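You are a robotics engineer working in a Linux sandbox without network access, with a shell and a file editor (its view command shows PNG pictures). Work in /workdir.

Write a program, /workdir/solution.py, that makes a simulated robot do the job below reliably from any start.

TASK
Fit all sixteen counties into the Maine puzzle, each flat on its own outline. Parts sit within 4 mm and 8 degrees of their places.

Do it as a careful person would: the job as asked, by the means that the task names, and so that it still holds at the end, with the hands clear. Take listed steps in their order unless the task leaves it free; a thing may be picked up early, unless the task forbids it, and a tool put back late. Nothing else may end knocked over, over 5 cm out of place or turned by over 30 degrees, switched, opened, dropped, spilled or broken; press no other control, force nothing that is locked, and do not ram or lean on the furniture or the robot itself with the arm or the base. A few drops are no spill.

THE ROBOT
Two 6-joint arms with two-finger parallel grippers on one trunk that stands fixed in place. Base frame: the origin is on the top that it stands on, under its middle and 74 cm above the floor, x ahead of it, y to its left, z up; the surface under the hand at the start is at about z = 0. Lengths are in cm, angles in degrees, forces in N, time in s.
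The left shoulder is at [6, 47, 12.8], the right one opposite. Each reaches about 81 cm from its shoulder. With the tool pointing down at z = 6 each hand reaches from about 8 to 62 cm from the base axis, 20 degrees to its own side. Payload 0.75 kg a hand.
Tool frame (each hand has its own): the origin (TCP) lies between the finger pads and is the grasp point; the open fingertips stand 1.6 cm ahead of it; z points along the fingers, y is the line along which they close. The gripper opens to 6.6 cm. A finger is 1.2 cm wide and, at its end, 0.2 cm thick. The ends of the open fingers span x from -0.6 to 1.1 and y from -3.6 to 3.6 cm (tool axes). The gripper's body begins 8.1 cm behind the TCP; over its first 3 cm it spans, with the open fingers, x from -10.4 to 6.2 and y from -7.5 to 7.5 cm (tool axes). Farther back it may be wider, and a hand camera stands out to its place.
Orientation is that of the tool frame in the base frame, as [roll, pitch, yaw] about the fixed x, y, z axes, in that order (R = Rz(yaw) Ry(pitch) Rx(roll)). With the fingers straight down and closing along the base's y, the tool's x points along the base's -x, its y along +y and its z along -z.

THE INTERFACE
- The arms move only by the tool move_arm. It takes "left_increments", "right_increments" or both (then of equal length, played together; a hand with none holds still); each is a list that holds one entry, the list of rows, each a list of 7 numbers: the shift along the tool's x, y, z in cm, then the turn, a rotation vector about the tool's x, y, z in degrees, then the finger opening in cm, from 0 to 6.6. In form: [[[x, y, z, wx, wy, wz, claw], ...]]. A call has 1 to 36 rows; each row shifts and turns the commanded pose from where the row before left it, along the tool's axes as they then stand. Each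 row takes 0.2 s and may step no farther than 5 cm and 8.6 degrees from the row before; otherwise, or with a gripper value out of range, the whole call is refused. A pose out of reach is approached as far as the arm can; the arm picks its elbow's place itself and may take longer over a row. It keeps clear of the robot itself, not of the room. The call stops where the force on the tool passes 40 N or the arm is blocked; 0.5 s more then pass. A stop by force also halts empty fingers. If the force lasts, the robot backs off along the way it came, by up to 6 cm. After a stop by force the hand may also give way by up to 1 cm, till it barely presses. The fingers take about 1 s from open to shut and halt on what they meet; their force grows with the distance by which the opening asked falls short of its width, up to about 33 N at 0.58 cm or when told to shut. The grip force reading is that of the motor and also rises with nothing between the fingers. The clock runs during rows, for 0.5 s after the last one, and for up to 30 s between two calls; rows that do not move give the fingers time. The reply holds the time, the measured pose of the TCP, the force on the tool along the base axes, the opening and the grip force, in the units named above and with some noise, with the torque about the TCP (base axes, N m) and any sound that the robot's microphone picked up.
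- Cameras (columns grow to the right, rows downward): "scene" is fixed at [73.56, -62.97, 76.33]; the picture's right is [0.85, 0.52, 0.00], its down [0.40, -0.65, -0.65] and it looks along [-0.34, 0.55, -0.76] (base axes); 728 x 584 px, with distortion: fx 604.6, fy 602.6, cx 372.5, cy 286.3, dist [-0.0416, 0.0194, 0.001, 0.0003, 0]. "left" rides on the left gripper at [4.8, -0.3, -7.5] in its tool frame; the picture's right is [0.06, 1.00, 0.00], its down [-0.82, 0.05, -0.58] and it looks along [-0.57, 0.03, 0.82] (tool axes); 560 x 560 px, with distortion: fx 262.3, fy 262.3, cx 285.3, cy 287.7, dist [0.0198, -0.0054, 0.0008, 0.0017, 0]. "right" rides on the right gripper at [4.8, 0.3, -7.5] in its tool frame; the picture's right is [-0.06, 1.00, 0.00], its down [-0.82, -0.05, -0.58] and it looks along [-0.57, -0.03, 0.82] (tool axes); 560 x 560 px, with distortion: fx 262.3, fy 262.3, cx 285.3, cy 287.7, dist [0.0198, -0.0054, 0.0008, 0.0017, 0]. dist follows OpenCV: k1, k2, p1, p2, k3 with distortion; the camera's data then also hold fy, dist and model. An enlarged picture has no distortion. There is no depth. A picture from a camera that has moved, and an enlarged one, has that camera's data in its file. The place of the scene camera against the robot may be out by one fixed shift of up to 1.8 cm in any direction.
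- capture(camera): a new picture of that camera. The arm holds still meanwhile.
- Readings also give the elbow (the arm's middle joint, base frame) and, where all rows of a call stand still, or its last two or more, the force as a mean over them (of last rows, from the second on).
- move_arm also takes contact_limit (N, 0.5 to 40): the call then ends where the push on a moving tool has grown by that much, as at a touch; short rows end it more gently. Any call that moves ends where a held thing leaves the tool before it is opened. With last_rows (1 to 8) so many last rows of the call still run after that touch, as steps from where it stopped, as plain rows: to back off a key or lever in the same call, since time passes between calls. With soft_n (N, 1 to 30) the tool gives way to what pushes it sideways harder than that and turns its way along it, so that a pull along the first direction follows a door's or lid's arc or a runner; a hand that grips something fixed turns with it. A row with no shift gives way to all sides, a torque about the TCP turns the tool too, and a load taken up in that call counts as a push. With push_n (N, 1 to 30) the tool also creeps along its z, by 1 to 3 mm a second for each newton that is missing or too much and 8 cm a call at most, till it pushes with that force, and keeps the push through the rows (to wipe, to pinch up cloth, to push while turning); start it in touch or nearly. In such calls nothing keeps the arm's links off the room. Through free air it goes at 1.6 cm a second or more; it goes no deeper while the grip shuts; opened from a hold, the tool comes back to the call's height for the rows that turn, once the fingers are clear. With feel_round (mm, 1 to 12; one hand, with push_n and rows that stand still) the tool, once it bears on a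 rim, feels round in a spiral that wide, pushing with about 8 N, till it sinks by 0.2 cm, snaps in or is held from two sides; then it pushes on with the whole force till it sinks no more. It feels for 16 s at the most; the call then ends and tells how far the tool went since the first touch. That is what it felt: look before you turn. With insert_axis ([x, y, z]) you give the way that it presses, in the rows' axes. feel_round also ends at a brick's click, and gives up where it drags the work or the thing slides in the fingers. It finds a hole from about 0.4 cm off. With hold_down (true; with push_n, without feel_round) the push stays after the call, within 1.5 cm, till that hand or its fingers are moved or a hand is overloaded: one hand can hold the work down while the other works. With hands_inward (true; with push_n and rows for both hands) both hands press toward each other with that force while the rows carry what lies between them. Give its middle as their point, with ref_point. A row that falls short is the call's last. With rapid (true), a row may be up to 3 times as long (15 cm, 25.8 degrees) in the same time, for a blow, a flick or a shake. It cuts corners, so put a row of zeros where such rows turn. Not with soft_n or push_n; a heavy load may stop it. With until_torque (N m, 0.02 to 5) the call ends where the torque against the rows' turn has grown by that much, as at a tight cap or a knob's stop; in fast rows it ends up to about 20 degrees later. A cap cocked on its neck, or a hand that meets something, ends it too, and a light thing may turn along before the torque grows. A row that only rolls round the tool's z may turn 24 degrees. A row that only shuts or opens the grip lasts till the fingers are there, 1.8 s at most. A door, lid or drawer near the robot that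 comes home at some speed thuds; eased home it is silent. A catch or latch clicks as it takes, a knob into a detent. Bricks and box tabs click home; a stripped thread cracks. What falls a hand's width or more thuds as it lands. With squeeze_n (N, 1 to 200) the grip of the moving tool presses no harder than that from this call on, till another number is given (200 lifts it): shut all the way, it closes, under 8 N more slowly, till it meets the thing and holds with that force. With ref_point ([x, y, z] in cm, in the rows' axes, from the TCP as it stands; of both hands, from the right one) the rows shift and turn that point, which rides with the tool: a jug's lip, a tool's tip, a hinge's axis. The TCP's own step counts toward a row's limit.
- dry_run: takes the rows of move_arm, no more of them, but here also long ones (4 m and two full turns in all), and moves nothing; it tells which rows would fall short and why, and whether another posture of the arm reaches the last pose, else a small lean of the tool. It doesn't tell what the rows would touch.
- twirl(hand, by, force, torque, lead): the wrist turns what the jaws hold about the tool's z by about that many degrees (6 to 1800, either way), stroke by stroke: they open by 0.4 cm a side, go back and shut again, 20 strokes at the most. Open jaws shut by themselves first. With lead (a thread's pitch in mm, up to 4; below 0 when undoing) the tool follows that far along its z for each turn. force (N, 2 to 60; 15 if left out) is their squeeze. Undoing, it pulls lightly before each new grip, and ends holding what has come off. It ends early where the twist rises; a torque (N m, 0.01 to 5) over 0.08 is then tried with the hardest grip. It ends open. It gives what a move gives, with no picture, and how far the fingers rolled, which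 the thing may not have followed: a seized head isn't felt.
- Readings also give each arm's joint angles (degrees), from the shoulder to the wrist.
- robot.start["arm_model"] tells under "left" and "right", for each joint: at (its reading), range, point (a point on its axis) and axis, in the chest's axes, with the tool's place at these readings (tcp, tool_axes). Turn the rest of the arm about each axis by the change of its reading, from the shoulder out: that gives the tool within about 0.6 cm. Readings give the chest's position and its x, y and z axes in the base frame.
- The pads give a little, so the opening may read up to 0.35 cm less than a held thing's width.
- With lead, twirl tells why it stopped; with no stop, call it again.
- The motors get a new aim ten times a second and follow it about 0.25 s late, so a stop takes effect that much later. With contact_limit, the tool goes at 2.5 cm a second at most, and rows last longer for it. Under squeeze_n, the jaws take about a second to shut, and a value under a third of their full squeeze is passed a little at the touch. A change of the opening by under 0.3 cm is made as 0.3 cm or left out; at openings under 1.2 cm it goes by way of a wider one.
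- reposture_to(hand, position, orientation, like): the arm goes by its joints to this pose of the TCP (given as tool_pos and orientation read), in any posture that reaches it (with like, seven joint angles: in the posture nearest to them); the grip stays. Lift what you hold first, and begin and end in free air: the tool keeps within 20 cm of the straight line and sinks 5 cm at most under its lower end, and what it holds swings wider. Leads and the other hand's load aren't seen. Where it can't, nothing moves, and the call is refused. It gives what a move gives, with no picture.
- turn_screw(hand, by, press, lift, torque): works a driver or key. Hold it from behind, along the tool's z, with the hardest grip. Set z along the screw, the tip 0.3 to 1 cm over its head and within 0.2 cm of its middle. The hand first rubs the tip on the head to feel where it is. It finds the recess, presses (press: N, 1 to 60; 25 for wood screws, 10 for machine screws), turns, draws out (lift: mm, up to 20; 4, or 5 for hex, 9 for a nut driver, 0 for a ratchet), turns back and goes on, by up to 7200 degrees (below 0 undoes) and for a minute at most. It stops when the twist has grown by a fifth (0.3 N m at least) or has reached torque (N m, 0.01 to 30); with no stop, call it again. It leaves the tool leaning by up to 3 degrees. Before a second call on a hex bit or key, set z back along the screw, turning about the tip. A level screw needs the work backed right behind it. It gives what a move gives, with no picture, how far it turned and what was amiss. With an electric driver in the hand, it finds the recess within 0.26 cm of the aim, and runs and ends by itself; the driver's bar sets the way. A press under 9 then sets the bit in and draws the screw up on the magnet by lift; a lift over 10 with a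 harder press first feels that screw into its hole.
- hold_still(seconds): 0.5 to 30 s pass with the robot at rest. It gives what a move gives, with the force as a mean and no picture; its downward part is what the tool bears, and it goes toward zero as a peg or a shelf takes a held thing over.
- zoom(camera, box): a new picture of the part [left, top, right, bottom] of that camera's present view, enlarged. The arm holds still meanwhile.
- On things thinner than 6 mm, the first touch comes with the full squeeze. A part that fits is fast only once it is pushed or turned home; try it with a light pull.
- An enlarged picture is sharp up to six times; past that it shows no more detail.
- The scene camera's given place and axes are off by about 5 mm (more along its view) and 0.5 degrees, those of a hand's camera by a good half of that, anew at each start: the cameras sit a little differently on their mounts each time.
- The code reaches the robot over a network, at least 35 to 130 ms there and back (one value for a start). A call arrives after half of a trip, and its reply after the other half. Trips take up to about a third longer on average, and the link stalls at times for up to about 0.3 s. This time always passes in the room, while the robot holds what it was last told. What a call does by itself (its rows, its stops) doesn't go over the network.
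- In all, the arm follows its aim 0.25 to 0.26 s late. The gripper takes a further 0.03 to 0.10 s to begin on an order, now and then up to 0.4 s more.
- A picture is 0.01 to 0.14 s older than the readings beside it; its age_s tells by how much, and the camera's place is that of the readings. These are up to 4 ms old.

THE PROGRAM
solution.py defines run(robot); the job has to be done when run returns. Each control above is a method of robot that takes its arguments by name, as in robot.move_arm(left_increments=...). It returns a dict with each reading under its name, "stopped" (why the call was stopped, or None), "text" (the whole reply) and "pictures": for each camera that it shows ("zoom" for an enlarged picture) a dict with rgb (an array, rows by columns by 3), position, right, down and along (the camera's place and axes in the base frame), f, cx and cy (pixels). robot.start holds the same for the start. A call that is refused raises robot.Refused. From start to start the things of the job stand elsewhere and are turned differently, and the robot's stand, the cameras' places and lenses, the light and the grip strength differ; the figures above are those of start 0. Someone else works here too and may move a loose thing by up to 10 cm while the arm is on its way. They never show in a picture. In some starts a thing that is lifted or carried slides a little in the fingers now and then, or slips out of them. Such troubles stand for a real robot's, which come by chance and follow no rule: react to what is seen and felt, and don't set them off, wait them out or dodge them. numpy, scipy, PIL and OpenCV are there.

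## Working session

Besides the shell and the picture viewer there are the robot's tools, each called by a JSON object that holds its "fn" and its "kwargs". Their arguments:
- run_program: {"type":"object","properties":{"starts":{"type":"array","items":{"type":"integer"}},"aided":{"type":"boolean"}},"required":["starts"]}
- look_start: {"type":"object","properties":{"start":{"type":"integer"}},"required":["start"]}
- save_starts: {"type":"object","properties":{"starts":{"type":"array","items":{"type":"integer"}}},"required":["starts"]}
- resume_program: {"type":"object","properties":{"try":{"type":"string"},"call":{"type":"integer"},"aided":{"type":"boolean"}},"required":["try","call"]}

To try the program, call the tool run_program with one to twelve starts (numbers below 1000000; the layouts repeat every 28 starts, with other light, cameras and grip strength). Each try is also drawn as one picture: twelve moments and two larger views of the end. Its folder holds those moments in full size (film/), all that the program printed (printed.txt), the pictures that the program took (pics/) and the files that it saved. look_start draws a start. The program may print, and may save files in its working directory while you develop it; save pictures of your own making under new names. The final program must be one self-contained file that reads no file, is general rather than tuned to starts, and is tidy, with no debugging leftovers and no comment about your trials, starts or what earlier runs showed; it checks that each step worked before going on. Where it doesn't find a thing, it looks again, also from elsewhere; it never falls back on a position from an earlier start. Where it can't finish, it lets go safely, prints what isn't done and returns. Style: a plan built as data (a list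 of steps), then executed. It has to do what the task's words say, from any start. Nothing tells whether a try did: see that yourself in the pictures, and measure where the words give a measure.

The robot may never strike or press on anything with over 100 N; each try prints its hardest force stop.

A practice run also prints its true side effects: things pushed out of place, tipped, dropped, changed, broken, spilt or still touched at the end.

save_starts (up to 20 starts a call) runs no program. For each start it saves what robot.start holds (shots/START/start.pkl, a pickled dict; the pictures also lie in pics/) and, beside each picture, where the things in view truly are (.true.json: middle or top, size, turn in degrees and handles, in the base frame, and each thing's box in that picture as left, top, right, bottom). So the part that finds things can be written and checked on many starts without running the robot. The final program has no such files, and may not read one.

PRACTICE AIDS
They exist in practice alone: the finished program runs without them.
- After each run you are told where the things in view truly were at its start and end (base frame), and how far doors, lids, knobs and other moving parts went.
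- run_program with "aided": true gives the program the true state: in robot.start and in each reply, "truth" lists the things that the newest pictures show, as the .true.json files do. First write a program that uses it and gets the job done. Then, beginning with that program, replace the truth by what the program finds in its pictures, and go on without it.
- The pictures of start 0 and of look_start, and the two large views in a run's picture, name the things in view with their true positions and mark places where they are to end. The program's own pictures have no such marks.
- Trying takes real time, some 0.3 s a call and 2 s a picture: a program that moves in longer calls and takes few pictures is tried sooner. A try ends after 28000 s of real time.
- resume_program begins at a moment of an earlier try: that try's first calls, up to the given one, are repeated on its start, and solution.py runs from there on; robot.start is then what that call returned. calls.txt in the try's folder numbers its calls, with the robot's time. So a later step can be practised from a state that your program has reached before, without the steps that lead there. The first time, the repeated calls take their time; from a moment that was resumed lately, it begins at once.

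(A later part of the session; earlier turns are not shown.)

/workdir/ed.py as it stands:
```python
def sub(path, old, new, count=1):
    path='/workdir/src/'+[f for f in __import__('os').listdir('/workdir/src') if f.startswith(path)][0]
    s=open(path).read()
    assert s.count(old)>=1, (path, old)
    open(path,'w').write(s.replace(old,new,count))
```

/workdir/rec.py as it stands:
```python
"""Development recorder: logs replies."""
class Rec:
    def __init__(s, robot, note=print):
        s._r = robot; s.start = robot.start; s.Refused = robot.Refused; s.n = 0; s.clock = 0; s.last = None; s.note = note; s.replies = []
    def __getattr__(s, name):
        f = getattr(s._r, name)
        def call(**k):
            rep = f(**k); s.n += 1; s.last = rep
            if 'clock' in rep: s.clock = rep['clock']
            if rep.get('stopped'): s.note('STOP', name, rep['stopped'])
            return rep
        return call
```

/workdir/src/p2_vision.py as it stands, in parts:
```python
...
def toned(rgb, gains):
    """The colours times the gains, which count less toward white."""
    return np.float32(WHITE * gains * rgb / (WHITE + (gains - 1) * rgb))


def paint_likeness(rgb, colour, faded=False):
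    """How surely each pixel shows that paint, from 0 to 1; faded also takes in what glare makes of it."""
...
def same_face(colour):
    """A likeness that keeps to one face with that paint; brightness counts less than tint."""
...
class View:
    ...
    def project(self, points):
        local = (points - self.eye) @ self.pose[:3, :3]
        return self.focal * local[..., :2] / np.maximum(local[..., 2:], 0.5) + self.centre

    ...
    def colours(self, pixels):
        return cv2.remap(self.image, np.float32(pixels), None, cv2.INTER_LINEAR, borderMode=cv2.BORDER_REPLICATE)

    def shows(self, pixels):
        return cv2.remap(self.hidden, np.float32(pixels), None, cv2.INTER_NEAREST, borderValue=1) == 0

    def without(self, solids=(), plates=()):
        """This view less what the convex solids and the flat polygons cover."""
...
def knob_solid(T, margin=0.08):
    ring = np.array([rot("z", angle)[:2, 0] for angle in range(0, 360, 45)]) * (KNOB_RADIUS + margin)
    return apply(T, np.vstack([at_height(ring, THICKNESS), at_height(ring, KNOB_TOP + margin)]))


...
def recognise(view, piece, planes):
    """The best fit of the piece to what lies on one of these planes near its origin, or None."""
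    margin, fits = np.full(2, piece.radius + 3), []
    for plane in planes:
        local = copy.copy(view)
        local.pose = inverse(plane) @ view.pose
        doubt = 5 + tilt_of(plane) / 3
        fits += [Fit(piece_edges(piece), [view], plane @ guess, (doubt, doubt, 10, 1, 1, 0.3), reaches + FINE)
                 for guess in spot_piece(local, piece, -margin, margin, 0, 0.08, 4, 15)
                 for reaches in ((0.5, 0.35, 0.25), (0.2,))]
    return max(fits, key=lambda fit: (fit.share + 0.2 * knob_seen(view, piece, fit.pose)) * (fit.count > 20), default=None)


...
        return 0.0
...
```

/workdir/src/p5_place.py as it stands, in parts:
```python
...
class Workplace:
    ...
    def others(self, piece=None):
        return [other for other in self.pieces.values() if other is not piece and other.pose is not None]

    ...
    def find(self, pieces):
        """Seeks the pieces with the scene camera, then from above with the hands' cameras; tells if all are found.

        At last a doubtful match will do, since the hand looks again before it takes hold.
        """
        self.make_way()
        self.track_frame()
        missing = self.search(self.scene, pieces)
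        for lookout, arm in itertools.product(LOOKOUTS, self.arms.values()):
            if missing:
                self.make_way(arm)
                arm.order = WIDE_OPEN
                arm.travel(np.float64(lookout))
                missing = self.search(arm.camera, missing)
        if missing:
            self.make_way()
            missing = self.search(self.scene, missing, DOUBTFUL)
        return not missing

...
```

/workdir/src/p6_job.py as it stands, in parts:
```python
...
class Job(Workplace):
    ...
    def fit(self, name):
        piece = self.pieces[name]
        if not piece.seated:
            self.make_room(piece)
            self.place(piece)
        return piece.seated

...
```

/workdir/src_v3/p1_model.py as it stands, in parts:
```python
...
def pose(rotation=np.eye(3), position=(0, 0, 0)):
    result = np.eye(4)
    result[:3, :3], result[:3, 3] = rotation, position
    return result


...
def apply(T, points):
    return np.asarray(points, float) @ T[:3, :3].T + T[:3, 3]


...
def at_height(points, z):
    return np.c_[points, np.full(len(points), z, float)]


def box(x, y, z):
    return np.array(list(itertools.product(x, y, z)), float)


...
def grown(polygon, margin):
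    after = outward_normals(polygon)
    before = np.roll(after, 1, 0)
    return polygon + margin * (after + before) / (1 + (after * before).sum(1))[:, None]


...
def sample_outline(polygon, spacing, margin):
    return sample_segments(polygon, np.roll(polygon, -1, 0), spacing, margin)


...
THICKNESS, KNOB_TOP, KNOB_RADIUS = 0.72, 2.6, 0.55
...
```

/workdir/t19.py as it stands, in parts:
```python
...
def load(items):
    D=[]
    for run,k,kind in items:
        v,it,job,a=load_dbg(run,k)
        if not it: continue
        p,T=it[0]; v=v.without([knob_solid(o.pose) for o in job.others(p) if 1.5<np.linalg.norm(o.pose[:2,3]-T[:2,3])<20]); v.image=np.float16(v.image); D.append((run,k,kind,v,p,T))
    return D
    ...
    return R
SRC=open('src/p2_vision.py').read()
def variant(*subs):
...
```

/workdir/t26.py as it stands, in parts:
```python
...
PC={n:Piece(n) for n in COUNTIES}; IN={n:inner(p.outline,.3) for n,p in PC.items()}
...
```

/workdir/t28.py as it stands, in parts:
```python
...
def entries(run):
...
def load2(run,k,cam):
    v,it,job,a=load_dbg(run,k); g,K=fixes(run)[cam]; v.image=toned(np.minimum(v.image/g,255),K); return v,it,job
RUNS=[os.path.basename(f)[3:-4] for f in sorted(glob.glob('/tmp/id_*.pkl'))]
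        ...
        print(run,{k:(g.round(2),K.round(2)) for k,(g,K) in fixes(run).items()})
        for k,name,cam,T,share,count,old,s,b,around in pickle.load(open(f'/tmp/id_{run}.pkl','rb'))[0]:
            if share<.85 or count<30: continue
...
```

```bash
cd /workdir && python - <<'EOF'
from ed import sub
s=open('src/p2_vision.py').read()
a=s.index('def knob_seen')
s=s[:a]+'''def knob_seen(view, piece, T):
    """How much of where the knob should be shows bare wood that stands out from the piece's face."""
    knob = view.project(apply(T, box((-0.3, 0, 0.3), (-0.3, 0, 0.3), np.linspace(1.0, KNOB_TOP - 0.2, 6))))[None]
    face = view.project(apply(T, at_height(sample_outline(grown(piece.outline, -0.3), 0.2, 0)[0], THICKNESS)))[None]
    knob, face = view.colours(knob)[view.shows(knob)], view.colours(face)[view.without([knob_solid(T)]).shows(face)]
    if len(knob) == 0 or len(face) == 0:
        return 0.0
    return np.mean(paint_likeness(knob, "wood") * (same_face(piece.colour)(knob, np.median(face, 0)[None]) < 0.6))
'''
s=s.replace('knob_seen(view, fit.pose)','knob_seen(view, piece, fit.pose)')
open('src/p2_vision.py','w').write(s)
EOF
cat > t39.py <<'EOF'
from t28 import *
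true=[];empty=[];seat=[]
for run in RUNS:
    for k,name,cam,T,share,count,old,s,b,around in pickle.load(open(f'/tmp/id_{run}.pkl','rb'))[0]:
        if share>.85 and count>30 and PC[name].colour in('yellow','orange'):
            v,it,job=load2(run,k,cam); true.append((round(knob_seen(v,PC[name],T),2),run[9:],k,name[:4],cam[0]))
    for k,kind,cam,l in [e for e in entries(run) if e[1]=='wide'][::7]:
        v,it,job=load2(run,k,'scene')
        for p in job.pieces.values():
            if p is it[0][0]: continue
            T=job.frame@p.home; w=v.without([knob_solid(o.pose) for o in job.others(p)])
            if w.shows(w.project(apply(T,at_height(p.outline,.7)))[None]).mean()<.8: continue
            there=p.pose is not None and np.linalg.norm(p.pose[:2,3]-T[:2,3])<.5
            if there: seat.append((round(knob_seen(w,p,p.pose),2),run[9:],k,p.name[:4]))
            elif p.colour in('yellow','orange'):
                g=recognise(w,p,[pose(position=T[:3,3])])
                if g and g.share>.55: empty.append((round(knob_seen(w,p,g.pose),2),round(g.share,2),run[9:],k,p.name[:4]))
f=lambda L:str(L).replace('np.float64','').replace('np.float32','')
print(len(true),f(sorted(true)[:10])); print(len(seat),f(sorted(seat)[:14])); print(len(empty),f(sorted(empty)[::-1][:12]))
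EOF
python t39.py
```

```text
159 [((0.17), '1005', 224, 'Kenn', 'r'), ((0.19), '1001', 182, 'Kenn', 'r'), ((0.24), '1001', 67, 'Wash', 'r'), ((0.26), '7', 4, 'Peno', 's'), ((0.31), '7', 15, 'Andr', 's'), ((0.34), '7', 5, 'Wash', 's'), ((0.38), '1008', 12, 'Kenn', 's'), ((0.42), '1005', 4, 'Peno', 's'), ((0.43), '7', 16, 'Linc', 's'), ((0.44), '1004', 5, 'Wash', 's')]
387 [((0.18), '7', 149, 'Wash'), ((0.25), '7', 166, 'Some'), ((0.28), '7', 149, 'Peno'), ((0.33), '7', 227, 'Andr'), ((0.33), '7', 244, 'Andr'), ((0.35), '7', 244, 'Kenn'), ((0.42), '7', 207, 'Hanc'), ((0.42), '7', 227, 'Hanc'), ((0.43), '7', 166, 'Wash'), ((0.43), '7', 190, 'Hanc'), ((0.49), '1004', 115, 'Peno'), ((0.5), '7', 207, 'Oxfo'), ((0.51), '7', 227, 'Oxfo'), ((0.53), '7', 129, 'Wash')]
26 [((1.0), 0.72, '1000', 183, 'Kenn'), ((0.5), 0.97, '1005', 203, 'York'), ((0.44), 0.96, '1005', 311, 'York'), ((0.44), 0.9, '1005', 261, 'York'), ((0.42), 0.87, '1005', 289, 'York'), ((0.37), 0.68, '1001', 193, 'Linc'), ((0.17), 0.6, '1008', 200, 'Andr'), ((0.15), 0.58, '1004', 135, 'Andr'), ((0.14), 0.99, '1005', 561, 'York'), ((0.13), 0.9, '1005', 243, 'York'), ((0.11), 0.92, '1005', 178, 'York'), ((0.11), 0.88, '1005', 220, 'York')]
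```

```bash
cd /workdir && ls && wc -l src/* && cat dev_solution.py && cat build.py
```

```text
G.npy
__pycache__
allv.pkl
ba.py
ba2.py
build.py
chk.py
cols.pkl
dev.py
dev_solution.py
digest.py
ed.py
kin1.py
kin2.py
kin3.py
kin_006_start12_left.pkl
kin_006_start12_right.pkl
kin_006_start4_left.pkl
kin_006_start4_right.pkl
lag1.py
lib.py
model0.py
model1.py
pics
plot.py
rec.py
rect.py
runs
shots
show.py
show2.py
snap.py
solution.py
src
src_v1
src_v2
src_v3
start0
t1.py
t10.py
t11.py
t12.py
t13.py
t14.py
t15.py
t16.py
t17.py
t18.py
t19.py
t2.py
t20.py
t21.py
t22.py
t23.py
t24.py
t25.py
t26.py
t27.py
t28.py
t29.py
t3.py
t30.py
t31.py
t32.py
t33.py
t34.py
t35.py
t36.py
t37.py
t38.py
t39.py
t4.py
t5.py
t6.py
t7.py
t8.py
t9.py
tips.py
view
views.pkl
views2.pkl
views3.pkl
  218 src/p1_model.py
  333 src/p2_vision.py
  345 src/p3_arm.py
   67 src/p4_plan.py
  268 src/p5_place.py
  259 src/p6_job.py
 1490 total
import sys,pickle; sys.path.insert(0,'/workdir')
import numpy as np, lib
from rec import Rec
def run(robot):
    r=Rec(robot,lib.note); D=[]; drive=lib.Arm.drive
    def logged(s,path,stride=3.5,free=True):
        before=(r.n,s.hand,s.joints.copy(),s.aim.copy(),s.bias.copy(),np.array(path),stride,free,bool(s.load))
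        drive(s,path,stride,free); D.append(before+(s.aim.copy(),s.joints.copy(),s.bias.copy(),s.usual_bias.copy()))
    lib.Arm.drive=logged
    try: lib.run(r)
    finally:
        pickle.dump((D,{h:(a.sightings,a.errors,a.base,a.mount) for h,a in lib._LOG['job'].arms.items()}),open('drives.pkl','wb'))
        lib.Arm.drive=drive
import glob,re,subprocess
text=''.join(open(f).read() for f in sorted(glob.glob('/workdir/src/p[0-9]_*.py')))
text=''.join(l for l in text.splitlines(True) if not l.rstrip().endswith('#D'))
open('/workdir/solution.py','w').write(text)
compile(text,'solution.py','exec')
print(len(text.splitlines()),'lines; longest',max(map(len,text.splitlines())),'; note' , 'note(' in text)
```

```bash
cd /workdir && cat src/p5_place.py src/p6_job.py
```

```text
# ------------------------------------------------------------------------------------------ the work area

PARKED = np.array([62.0, -35.0, 125.0, 0.0, 75.0, 0.0])
# Where a hand looks at the frame from: place (x toward its own side), lean, roll, heading of the lean.
FRAME_VIEWS = [((2, 10, 15), 15, 0, 0), ((6, 6, 10), 20, 80, 25), ((-4, 9, 9), 25, 160, 0), ((2, -3, 9), 35, 150, -20),
               ((8, 0, 8), 5, -80, 0), ((3, 4, 8), 30, -155, 35), ((-1, 12, 7), 5, -30, 0), ((20, 6, 16), 15, 20, 0)]
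MAT_VIEW = ((30, 8, 16), 5, 0, 0)
LOOKOUTS = np.array([(25, 0, 80, 0, 85, 0), (48, 10, 68, 0, 85, 0), (0, 5, 75, 0, 85, 0), (55, -25, 105, 0, 100, 90)])
TABLE = np.array([-60.0, -25.0]), np.array([60.0, 46.0])
WHOLE_FRAME = at_height(1.15 * FRAME, FRAME_TOP)
# The share of its edges that a piece has to show.
SURE, DOUBTFUL = 0.74, 0.55


class Workplace:
    """What lies where, and the ways of finding that out."""

    def __init__(self, robot):
        self.scene = Camera(robot, "scene")
        self.arms = {hand: Arm(robot, hand) for hand in ("right", "left")}
        self.pieces = {name: Piece(name) for name in LEANINGS}
        self.frame = np.eye(4)

    def others(self, piece=None):
        return [other for other in self.pieces.values() if other is not piece and other.pose is not None]

    def near(self, piece, T, margin):
        return [other for other in self.others(piece)
                if np.linalg.norm(other.pose[:2, 3] - T[:2, 3]) < piece.radius + other.radius + margin]

    def loads(self):
        return [arm.load for arm in self.arms.values() if arm.load]

    def in_frame(self, piece):
        return inverse(self.frame) @ piece.pose

    def height_over_floor(self, piece):
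        """How far the highest point of the piece's underside lies over the floor of the frame."""
        return apply(piece.pose, at_height(piece.outline, 0))[:, 2].max() - FLOOR

    def lies_in_recess(self, piece):
        return (piece.found and piece not in self.loads() and self.height_over_floor(piece) < 0.3
                and signed_distance(RIM, self.in_frame(piece)[:3, 3]) < 0)

    def is_seated(self, piece):
        error = step_between(piece.home, self.in_frame(piece))
        return self.lies_in_recess(piece) and np.linalg.norm(error[3:5]) < 0.3 and abs(error[2]) < 5

    def ground(self, points):
        """The height on which a piece would lie at each point."""
        local = apply(inverse(self.frame), points)
        return np.select([signed_distance(RIM, local) < 0, signed_distance(FRAME, local) < 0,
                          signed_distance(MAT, points) < 0], [FLOOR, FRAME_TOP, MAT_TOP], 0.0)

    def make_way(self, arm=None):
        for other in self.arms.values():
            if other is not arm and np.abs(other.joints - PARKED).max() > 8:
                other.travel(PARKED)

    # Views.

    def look(self, camera, points=None):
        """A view less what the arms cover."""
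        view = camera.look(points)
        return view.without([solid for arm in self.arms.values()
                             for solid in (arm.solids()[:2] if camera is arm.camera else arm.solids(0.2))])

    def view_of(self, piece, view, T):
        """The view less the knobs of the pieces near T and less what a hand holds, other than this piece."""
        knobs = [knob_solid(other.pose) for other in self.near(piece, T, 4) if other.found]
        return view.without(knobs).without_pieces([(load, load.pose) for load in self.loads() if load is not piece], 0.2)

    def fit_piece(self, piece, views, spread, reaches):
        views = [self.view_of(piece, view, piece.pose) for view in views]
        return Fit(piece_edges(piece), views, piece.pose, spread, reaches)

    def refit_flat(self, piece, views):
        """Refines the pose of a piece that lies in the recess; tells whether it is seen there."""
        piece.pose = flat_pose(*piece.pose[:2, 3], FLOOR, yaw_of(piece.pose))
        fit = self.fit_piece(piece, views, (0.001, 0.001, 1.5, 0.12, 0.12, 0.001), (0.25,) + FINE)
        note('      flat', piece.name, fit.count, round(fit.share, 2), step_between(piece.pose, fit.pose)[2:5], step_between(self.frame @ piece.goal, fit.pose)[2:5]) if np.abs(step_between(piece.pose, fit.pose)[3:5]).max() > .04 or (fit.share < .65 and fit.in_view > 25) else 0  #D
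        if fit.good(0.65, 25):
            piece.pose = fit.pose
        piece.last_share = fit.share  #D
        return fit.good(0.65, 25)

    # The frame.

    def move_frame(self, T):
        """Notes the frame's new pose; what lies in it goes along."""
        for piece in filter(self.lies_in_recess, self.others()):
            piece.pose = T @ self.in_frame(piece)
        self.frame = T

    def fit_frame(self, view, guess, reaches):
        placed = [(piece, guess @ self.in_frame(piece) if self.lies_in_recess(piece) else piece.pose)
                  for piece in self.others() if piece.found]
        return Fit(frame_edges, [view.without_pieces(placed, 0.15)], guess, (0.001, 0.001, 3, 1, 1, 0.001), reaches)

    def track_frame(self):
        """Finds the frame again with the scene camera; tells whether it does."""
        fit = self.fit_frame(self.look(self.scene, apply(self.frame, WHOLE_FRAME)), self.frame, (0.6, 0.3, 0.15, 0.1))
        if not fit.good(0.6, 60):
            rough, _ = spot_frame(self.look(self.scene), self.frame[:2, 3] - 15, self.frame[:2, 3] + 15)
            view = self.look(self.scene, apply(rough, WHOLE_FRAME))
            fit = self.fit_frame(view, rough, (1.5, 0.8, 0.4, 0.2, 0.12, 0.1))
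        note('track', fit.count, round(fit.share, 2), step_between(self.frame, fit.pose)[2:5])  #D
        if fit.good(0.6, 60):
            self.move_frame(fit.pose)
        return fit.good(0.6, 60)

    # The pieces.

    def identify(self, piece, camera, around, share=SURE, count=25):
        """Looks closely near that point; tells whether the piece is there: level, on other pieces or askew."""
        level = pose(position=[*around[:2], self.ground(around)])
        view = self.view_of(piece, self.look(camera, piece.surroundings(2, level)), level)
        fit = recognise(view, piece, [level])
        note('identify', piece.name, camera.name, fit and (fit.count, round(fit.share, 2), brief(fit.pose)), pic=(view, [(piece, fit.pose)] if fit else []))  #D
        if fit and not fit.good(0.9, count):
            planes = [lifted(level, height) for height in (THICKNESS, 1.6, KNOB_TOP) if camera is not self.scene]
            planes += [stepped(level, [*np.degrees(0.7 / piece.radius) * rot("z", heading)[:, 0], 0, 0, 0.35])
                       for heading in range(0, 360, 45)]
            askew = recognise(view, piece, planes)
            note('   askew', askew and (askew.count, round(askew.share, 2), brief(askew.pose)))  #D
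            if askew and askew.good(max(0.85, fit.share + 0.08), count):
                fit = askew
        seen = fit is not None and fit.good(share, count)
        if seen:
            piece.pose, piece.found = fit.pose, True
        return seen

    def search(self, camera, pieces, share=SURE):
        """Seeks the pieces in all that the camera shows, the large ones first; returns those not found."""
        view = self.look(camera)
        for piece in sorted(pieces, key=lambda piece: -piece.area):
            known = [(other, other.pose) for other in self.others() if other.found and other.colour == piece.colour]
            count = 0.4 * len(sample_outline(piece.outline, EDGE_PITCH, 0.1)[0])
            for guess in spot_piece(view.without_pieces(known, 0.1), piece, *TABLE, MAT_TOP, 0.2, 3):
                if self.identify(piece, camera, guess[:3, 3], share, count):
                    break
        return [piece for piece in pieces if not piece.found]

    def find(self, pieces):
        """Seeks the pieces with the scene camera, then from above with the hands' cameras; tells if all are found.

        At last a doubtful match will do, since the hand looks again before it takes hold.
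        """
        self.make_way()
        self.track_frame()
        missing = self.search(self.scene, pieces)
        for lookout, arm in itertools.product(LOOKOUTS, self.arms.values()):
            if missing:
                self.make_way(arm)
                arm.order = WIDE_OPEN
                arm.travel(np.float64(lookout))
                missing = self.search(arm.camera, missing)
        if missing:
            self.make_way()
            missing = self.search(self.scene, missing, DOUBTFUL)
        return not missing

    def resight(self, arm, piece, spread, reaches):
        """Refines the piece's pose with the hand's camera; tells whether it is seen there."""
        view = self.look(arm.camera, piece.surroundings(1))
        fit = self.fit_piece(piece, [view], spread, reaches)
        note('resight', piece.name, fit.count, round(fit.share, 2), step_between(piece.pose, fit.pose), pic=(view, [(piece, fit.pose)]))  #D
        if fit.good(0.55, 20):
            piece.pose = fit.pose
        return fit.good(0.55, 20)

    def inspect(self, arm, piece):
        """Measures a piece over the puzzle and those beside it, with the scene camera and the hand's camera."""
        wide = self.look(self.scene, piece.surroundings(4))
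        fit = self.fit_frame(wide, self.frame, FINE)
        note('frame', fit.count, round(fit.share, 2), step_between(self.frame, fit.pose)[2:5])  #D
        if fit.good(0.7, 100):
            self.move_frame(fit.pose)
        elif fit.in_view > 30 and fit.share < 0.5:
            self.track_frame()
        beside = list(filter(self.lies_in_recess, self.near(piece, piece.pose, 4)))
        for other in beside:
            self.refit_flat(other, [wide])

        close = self.look(arm.camera)
        doubt = 0.12 + 0.06 * max(0, 36 - arm.joints[2])
        fit = locate_camera([close.without_pieces([(piece, piece.pose)], 0.25)], self.frame, [0.2] * 3 + [doubt] * 3,
                            (2 * doubt + 0.1, doubt + 0.12) + FINE, puzzle_edges(beside, self.frame))
        note('camera', fit.count, round(fit.share, 2), step_between(close.pose, fit.pose), 'elbow', round(arm.joints[2]))  #D
        if fit.good(0.55, 25):
            if arm.load:
                piece.pose = fit.pose @ inverse(close.pose) @ piece.pose
            close.pose = fit.pose

        for views, reaches in itertools.product(([close, wide], [close]), ((0.3,), (0.9, 0.6, 0.3))):
            fit = self.fit_piece(piece, views, (2, 2, 3, 0.2, 0.2, 0.2), reaches + FINE)
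            note('piece', len(views), fit.count, round(fit.share, 2), 'vs goal', step_between(self.frame @ piece.goal, fit.pose), 'change', step_between(piece.pose, fit.pose), pic=(close, [(piece, fit.pose)]))  #D
            if fit.good(0.6, 20):
                break
        else:
            note(pic=(wide, [(piece, fit.pose)]))  #D
            raise Setback(f"{piece.name} is not where it should be")
        note(pic=(wide, [(piece, fit.pose)]))  #D
        piece.pose = fit.pose
        if arm.load:
            arm.held = inverse(arm.tool) @ piece.pose

    # Grasps and free places.

    def obstacles(self, piece):
        """Balls for the knobs and corners of the other pieces, the frame's edge, the arms' feet and the trunk."""
        balls = [[*point, 0] for point in apply(self.frame, at_height(sample_outline(FRAME, 1.0, 0)[0], FRAME_TOP))]
        for other in self.others(piece):
            balls += [[*apply(other.pose, z * UP), 0.6] for z in (1.3, 2.2)]
            balls += [[*corner, 0] for corner in apply(other.pose, at_height(other.outline, THICKNESS))]
        for arm in self.arms.values():
            balls += [[*(arm.root - depth * UP), 7.5] for depth in (0, 5, 10)]
        balls += [[*apply(arm.base, z * UP), 10.0] for z in range(0, 31, 5)]
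        return np.array(balls)

    def costs(self, arm, piece, T, opening, grasps=GRASPS):
        balls = self.obstacles(piece)
        return np.array([grasp_cost(arm, T @ grasp, opening, balls, self.scene.pose[:3, 3]) for grasp in grasps])

    def free_places(self, piece, arms):
        """Level poses for the piece, apart from the others, those first that are handy for these arms."""
        spots = grid_points((-42, -12), (43, 37), 3, 0).reshape(-1, 3)
        ahead = apply(inverse(arms[0].base), spots)[:, 0]
        spots = spots[(ahead > 24) & (spots[:, 1] > -MAT_HALF[1])]
        strain = sum((np.linalg.norm((spots - arm.root)[:, :2], axis=1) - 42) ** 2 for arm in arms)
        for spot in spots[np.argsort(strain)]:
            others = [other.footprint() for other in self.near(piece, pose(position=spot), 2)]
            for yaw in range(0, 360, 30):
                T = flat_pose(*spot[:2], self.ground(spot), yaw)
                outline = piece.footprint(T)
                levels = self.ground(at_height(sample_outline(grown(outline, 0.7), 1.0, 0)[0], 0))
                if np.all(levels == T[2, 3]) and all(
                        min(signed_distance(outline, other).min(), signed_distance(other, outline).min()) > 1.8
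                        for other in others):
                    yield T

    def choose(self, piece):
        """An arm, a grasp and, if it cannot well take the piece straight home, a place to set it down on the way."""
        arms = list(self.arms.values())
        picks = {arm: 0.4 * self.costs(arm, piece, piece.pose, TIGHT_OPENING + 0.4) for arm in arms}
        puts = {arm: self.costs(arm, piece, self.frame @ piece.goal, TIGHT_OPENING) for arm in arms}
        options = [((picks[arm] + puts[arm]).min(), arm, (picks[arm] + puts[arm]).argmin(), None) for arm in arms]
        first, second = (min(arms, key=lambda arm: costs[arm].min()) for costs in (picks, puts))
        detour = 2.5
        if min(option[0] for option in options) > picks[first].min() + puts[second].min() + detour:
            firsts, seconds = np.argsort(picks[first])[:30:3], np.argsort(puts[second])[:30:3]
            for T in itertools.islice(self.free_places(piece, (first, second)), 100):
                there, back = (costs[arm][best] + 0.4 * self.costs(arm, piece, T, PICK_OPENING, [GRASPS[k] for k in best])
                               for arm, costs, best in ((first, picks, firsts), (second, puts, seconds)))
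                options.append((there.min() + back.min() + detour, first, firsts[there.argmin()], T))
        cost, arm, index, place = min(options, key=lambda option: option[0])
        note('=====', piece.name, arm.hand, 'lean', round(tilt_of(GRASPS[index] @ pose(POINTING_DOWN))), 'cost', round(cost, 1), place is not None and brief(place))  #D
        if not np.isfinite(cost):
            piece.found = False
            raise Setback(f"no hand can take {piece.name} where it lies")
        return arm, GRASPS[index], place

    def way_in(self, piece, moved=None):
        """The way in between the others as they lie, or as they would with one of them moved to its goal."""
        return way_in(piece, [other.footprint(other.goal if other is moved else self.in_frame(other))
                              for other in self.others(piece) if other.found])


# ------------------------------------------------------------------------------------------------ the job

class Job(Workplace):
    """The steps of the plan. Each tells whether it worked, or raises a Setback."""

    # Setting up.

    def park(self):
        for arm in self.arms.values():
            arm.order = WIDE_OPEN
            arm.travel(PARKED) if arm.aim_known else arm.reposture(PARKED)
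        return all(np.abs(arm.joints - PARKED).max() < 8 for arm in self.arms.values())

    def find_frame(self):
        """Finds the frame, takes it for the world's origin and places the scene camera against it."""
        view = self.look(self.scene)
        ahead = apply(self.arms["right"].base, (42, 0, 0))[:2]
        frame, _ = spot_frame(view, ahead - 25, ahead + 25)
        self.scene.balance(view, frame)
        self.scene.pose = inverse(frame) @ self.scene.pose
        for arm in self.arms.values():
            arm.base = inverse(frame) @ arm.base
            arm.refresh()
        given = self.scene.pose
        view = self.look(self.scene, WHOLE_FRAME)
        self.scene.pose = locate_camera([view], self.frame, [2] * 6, (1.5, 0.8, 0.4, 0.2, 0.12, 0.1)).pose
        quarters = [self.look(self.scene, at_height(FRAME / 2 + corner / 2, FRAME_TOP)) for corner in FRAME]
        fit = locate_camera(quarters, self.frame, [2] * 6, (0.15, 0.1, 0.07))
        self.scene.pose = fit.pose if fit.good(0.7, 200) else given
        return fit.good(0.7, 200)

    def view_from(self, arm, place, lean, roll, aside):
        """What the hand's camera shows from that place over the frame, or None if the hand does not get there."""
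        place = apply(self.frame, np.multiply(place, (-arm.side, 1, 1)))
        poses = (arm.leaning(place, lean + more, arm.side * roll, arm.side * aside) for more in range(0, 40, 5))
        q = next((q for q in map(arm.joints_for, poses) if q is not None), None)
        if q is None:
            return None
        self.make_way(arm)
        arm.travel(q)
        return self.look(arm.camera)

    def balance(self, hand):
        """Takes the colour cast out of the hand's camera."""
        view = self.view_from(self.arms[hand], *MAT_VIEW)
        note('balance', hand, pic=(view, []))  #D
        return view is not None and self.arms[hand].camera.balance(view)

    def calibrate(self, hand):
        """Looks at the frame from several sides to learn where the hand truly is."""
        arm = self.arms[hand]
        note('gains', arm.camera.gains, self.scene.gains)  #D
        for viewpoint in FRAME_VIEWS:
            view = self.view_from(arm, *viewpoint)
            if view is None or not self.track_frame():
                continue
            reaches = (3, 2.2, 1.5, 1, 0.6, 0.35, 0.2, 0.12, 0.1)[0 if len(arm.sightings) < 3 else 2:]
            fit = locate_camera([view], self.frame, [4] * 3 + [2] * 3, reaches)
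            note('calib', hand, fit.count, round(fit.share, 2), step_between(view.pose, fit.pose))  #D
            if fit.good(0.8, 150):
                arm.learn(fit)
        return len(arm.sightings) >= 5

    def survey(self):
        return self.find([piece for piece in self.pieces.values() if not piece.found])

    # Handling.

    def pick(self, arm, piece, grasp):
        """Takes the piece by its knob."""
        self.make_way(arm)
        balls = self.obstacles(piece)
        arm.order = next((opening for opening in (PICK_OPENING, 2.6, 2.2)
                          if gripper_gap(piece.pose @ grasp, opening, balls) > 0.4), TIGHT_OPENING)
        arm.held, arm.aim_known, expected = inverse(grasp), False, piece.pose
        arm.travel(arm.joints_to_bring(piece.pose))
        piece.found = piece.seated = False
        if not self.identify(piece, arm.camera, piece.pose[:3, 3]):
            raise Setback(f"{piece.name} is gone")
        if np.abs(step_between(expected, piece.pose) / (15, 15, 20, 2, 2, 2)).max() > 1:
            raise Setback(f"{piece.name} lies otherwise than it did")
        arm.move(lifted(piece.pose, 1.8))
        arm.settle(lifted(piece.pose, 1.8), (3, 3, 4, 0.2, 0.2, 0.5), 4)
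        if not self.resight(arm, piece, (3, 3, 5, 0.4, 0.4, 0.3), (0.4, 0.25) + FINE):
            raise Setback(f"{piece.name} is not seen between the fingers")
        arm.move(piece.pose, 0.6)
        arm.settle(piece.pose, (2, 2, 4, 0.15, 0.12, 0.17), 5)
        note('at grasp', arm.error(piece.pose))  #D
        arm.grip(0.0)
        note('width', arm.width)  #D
        if not EMPTY_WIDTH < arm.width < 1.5:
            raise Setback(f"the fingers missed the knob of {piece.name}")
        arm.load, arm.held, arm.taken_at = piece, inverse(arm.tool) @ piece.pose, arm.joints
        arm.held[1, 3] = inverse(grasp)[1, 3]
        piece.pose = arm.tool @ arm.held

    def carry(self, arm, target):
        """Takes the load to above the target and measures how it sits in the hand there."""
        arm.travel(arm.joints_to_bring(target))
        if any(self.resight(arm, arm.load, (3, 3, 5, 0.2, 0.2, 0.2), reaches + FINE)
               for reaches in ((0.5, 0.3), (1.2, 0.8, 0.5, 0.3))):
            arm.held = inverse(arm.tool) @ arm.load.pose

    def release(self, arm):
        """Opens the fingers a little and rises clear of the knobs."""
        arm.load = None
        arm.grip(TIGHT_OPENING)
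        arm.rise()

    def set_down(self, arm, place):
        self.carry(arm, place)
        arm.move(lifted(place, 0.6))
        arm.settle(lifted(place, 0.6), (2, 2, 5, 0.3, 0.3, 0.3), 3)
        arm.move(place, 0.4, free=False)
        self.release(arm)

    def free_hands(self):
        """Puts back what a hand still holds where it was taken from."""
        for arm in self.arms.values():
            if arm.load:
                arm.travel(arm.taken_at)
                with contextlib.suppress(Setback):
                    arm.drive([arm.taken_at], 0.5, free=False)
            if arm.order < TIGHT_OPENING:
                self.release(arm)
        return True

    def lower(self, arm, piece):
        """Sinks the piece into the recess where it has most room."""
        self.carry(arm, self.frame @ self.way_in(piece)[0])
        if not self.track_frame():
            raise Setback("the frame is not seen")
        tilt = np.degrees(0.12 / piece.radius)
        for _ in range(3):
            above = self.frame @ lifted(self.way_in(piece)[0], 1.15)
            arm.move(above)
            arm.settle(above, (tilt, tilt, 1.0, 0.15, 0.15, 0.25), 4)
            self.inspect(arm, piece)
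            entry, space = self.way_in(piece)
            note('way in', entry[:2, 3] - piece.goal[:2, 3], round(space, 2))  #D
            slack = np.clip(0.4 * space, 0.04, 0.1)
            tolerance = (tilt, tilt, np.degrees(0.7 * slack / piece.radius), slack, slack, 0.15)
            arm.settle(self.frame @ lifted(entry, 0.95), tolerance, 10)
            note('hover', arm.error(self.frame @ lifted(entry, 0.95)))  #D
            for _ in range(3):
                sunk = self.frame @ lifted(entry, HOVER)
                for _ in range(4):
                    arm.nudge(sunk, tolerance, free=False)
                    note('lowered', arm.error(sunk))  #D
                    if arm.error(sunk)[5] > -0.15:
                        break
                self.inspect(arm, piece)
                if self.height_over_floor(piece) < 0.45:
                    return
        raise Setback(f"{piece.name} does not go in")

    def slide(self, arm, piece):
        """Slides the piece to its goal, just over the floor; loose neighbours give way to it."""
        tilt = np.degrees(0.12 / piece.radius)
        tolerance = np.array([tilt, tilt, np.degrees(0.05 / piece.radius), 0.04, 0.04, 0.1])
        for _ in range(2):
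            target = self.frame @ lifted(piece.goal, HOVER)
            if np.all(np.abs(arm.error(target)[2:]) < 1.6 * tolerance[2:]):
                break
            arm.settle(target, tolerance, 6, level=False)
            self.inspect(arm, piece)

    def place(self, piece):
        """Brings the piece to its goal, by way of a free place if need be; tells whether it lies there."""
        if not piece.found and not self.find([piece]):
            return False
        for _ in range(3):
            arm, grasp, stopover = self.choose(piece)
            error = step_between(piece.goal, self.in_frame(piece))
            nearly_there = self.lies_in_recess(piece) and np.linalg.norm(error[3:5]) < 0.55 and abs(error[2]) < 6
            self.pick(arm, piece, grasp)
            if stopover is not None:
                self.set_down(arm, stopover)
                continue
            if nearly_there:
                self.inspect(arm, piece)
            else:
                self.lower(arm, piece)
            self.slide(arm, piece)
            self.release(arm)
            self.inspect(arm, piece)
            piece.seated = self.is_seated(piece)
            break
        return piece.seated

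    def make_room(self, piece):
        """Sets right the neighbours that narrow the piece's place most."""
        for _ in range(2):
            space = self.way_in(piece)[1]
            if space > 0.06:
                return
            gains = {other: self.way_in(piece, other)[1] - space
                     for other in self.near(piece, self.frame @ piece.home, 0.5)}
            note('room', round(space, 3), {other.name: round(gain, 3) for other, gain in gains.items() if gain > .003})  #D
            other = max(gains, key=gains.get, default=None)
            if other is None or gains[other] < 0.012:
                return
            self.place(other)

    def fit(self, name):
        piece = self.pieces[name]
        if not piece.seated:
            self.make_room(piece)
            self.place(piece)
        return piece.seated

    def review(self):
        """Looks the whole puzzle over, and marks the pieces that are not in their places after all."""
        self.make_way()
        self.track_frame()
        for piece in self.pieces.values():
            if piece.seated:
                seen = self.refit_flat(piece, [self.look(self.scene, piece.surroundings(1))])
                piece.seated = seen and self.is_seated(piece)
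                note('review', piece.name, round(piece.last_share, 2), seen, piece.seated, step_between(piece.home, self.in_frame(piece))[2:5])  #D
        if all(map(self.lies_in_recess, self.pieces.values())):
            for piece in self.pieces.values():
                piece.goal = piece.home
        return True


FITTING = [("fit", name) for name in LEANINGS]
PLAN = [("park",), ("find_frame",),
        ("balance", "right"), ("calibrate", "right"), ("balance", "left"), ("calibrate", "left"), ("survey",),
        *FITTING, ("review",), *FITTING, ("review",), *FITTING, ("park",)]
ESSENTIAL = {"find_frame", "calibrate"}
TRIES = 4


def carry_out(robot, job, step, arguments):
    """Tries a step until it works, each time with empty hands; tells whether it did."""
    for _ in range(TRIES):
        try:
            if job.free_hands() and getattr(job, step)(*arguments):
                return True
        except (Setback, robot.Refused) as trouble:
            print(f"{' '.join([step, *arguments])}: {trouble}")
            note('SETBACK', step, *arguments, trouble)  #D
    return False


def run(robot):
    job = Job(robot)
    start_log(robot, job)  #D
    for step, *arguments in PLAN:
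        done = carry_out(robot, job, step, arguments)
        note('STEP', step, *arguments, done, round(robot.clock))  #D
        if not done and step in ESSENTIAL:
            print(f"Stopped: the step {step} does not work.")
            break
    left_out = [piece.name for piece in job.pieces.values() if not piece.seated]
    print("Not in place: " + ", ".join(left_out) if left_out else "All sixteen counties are in place.")
```

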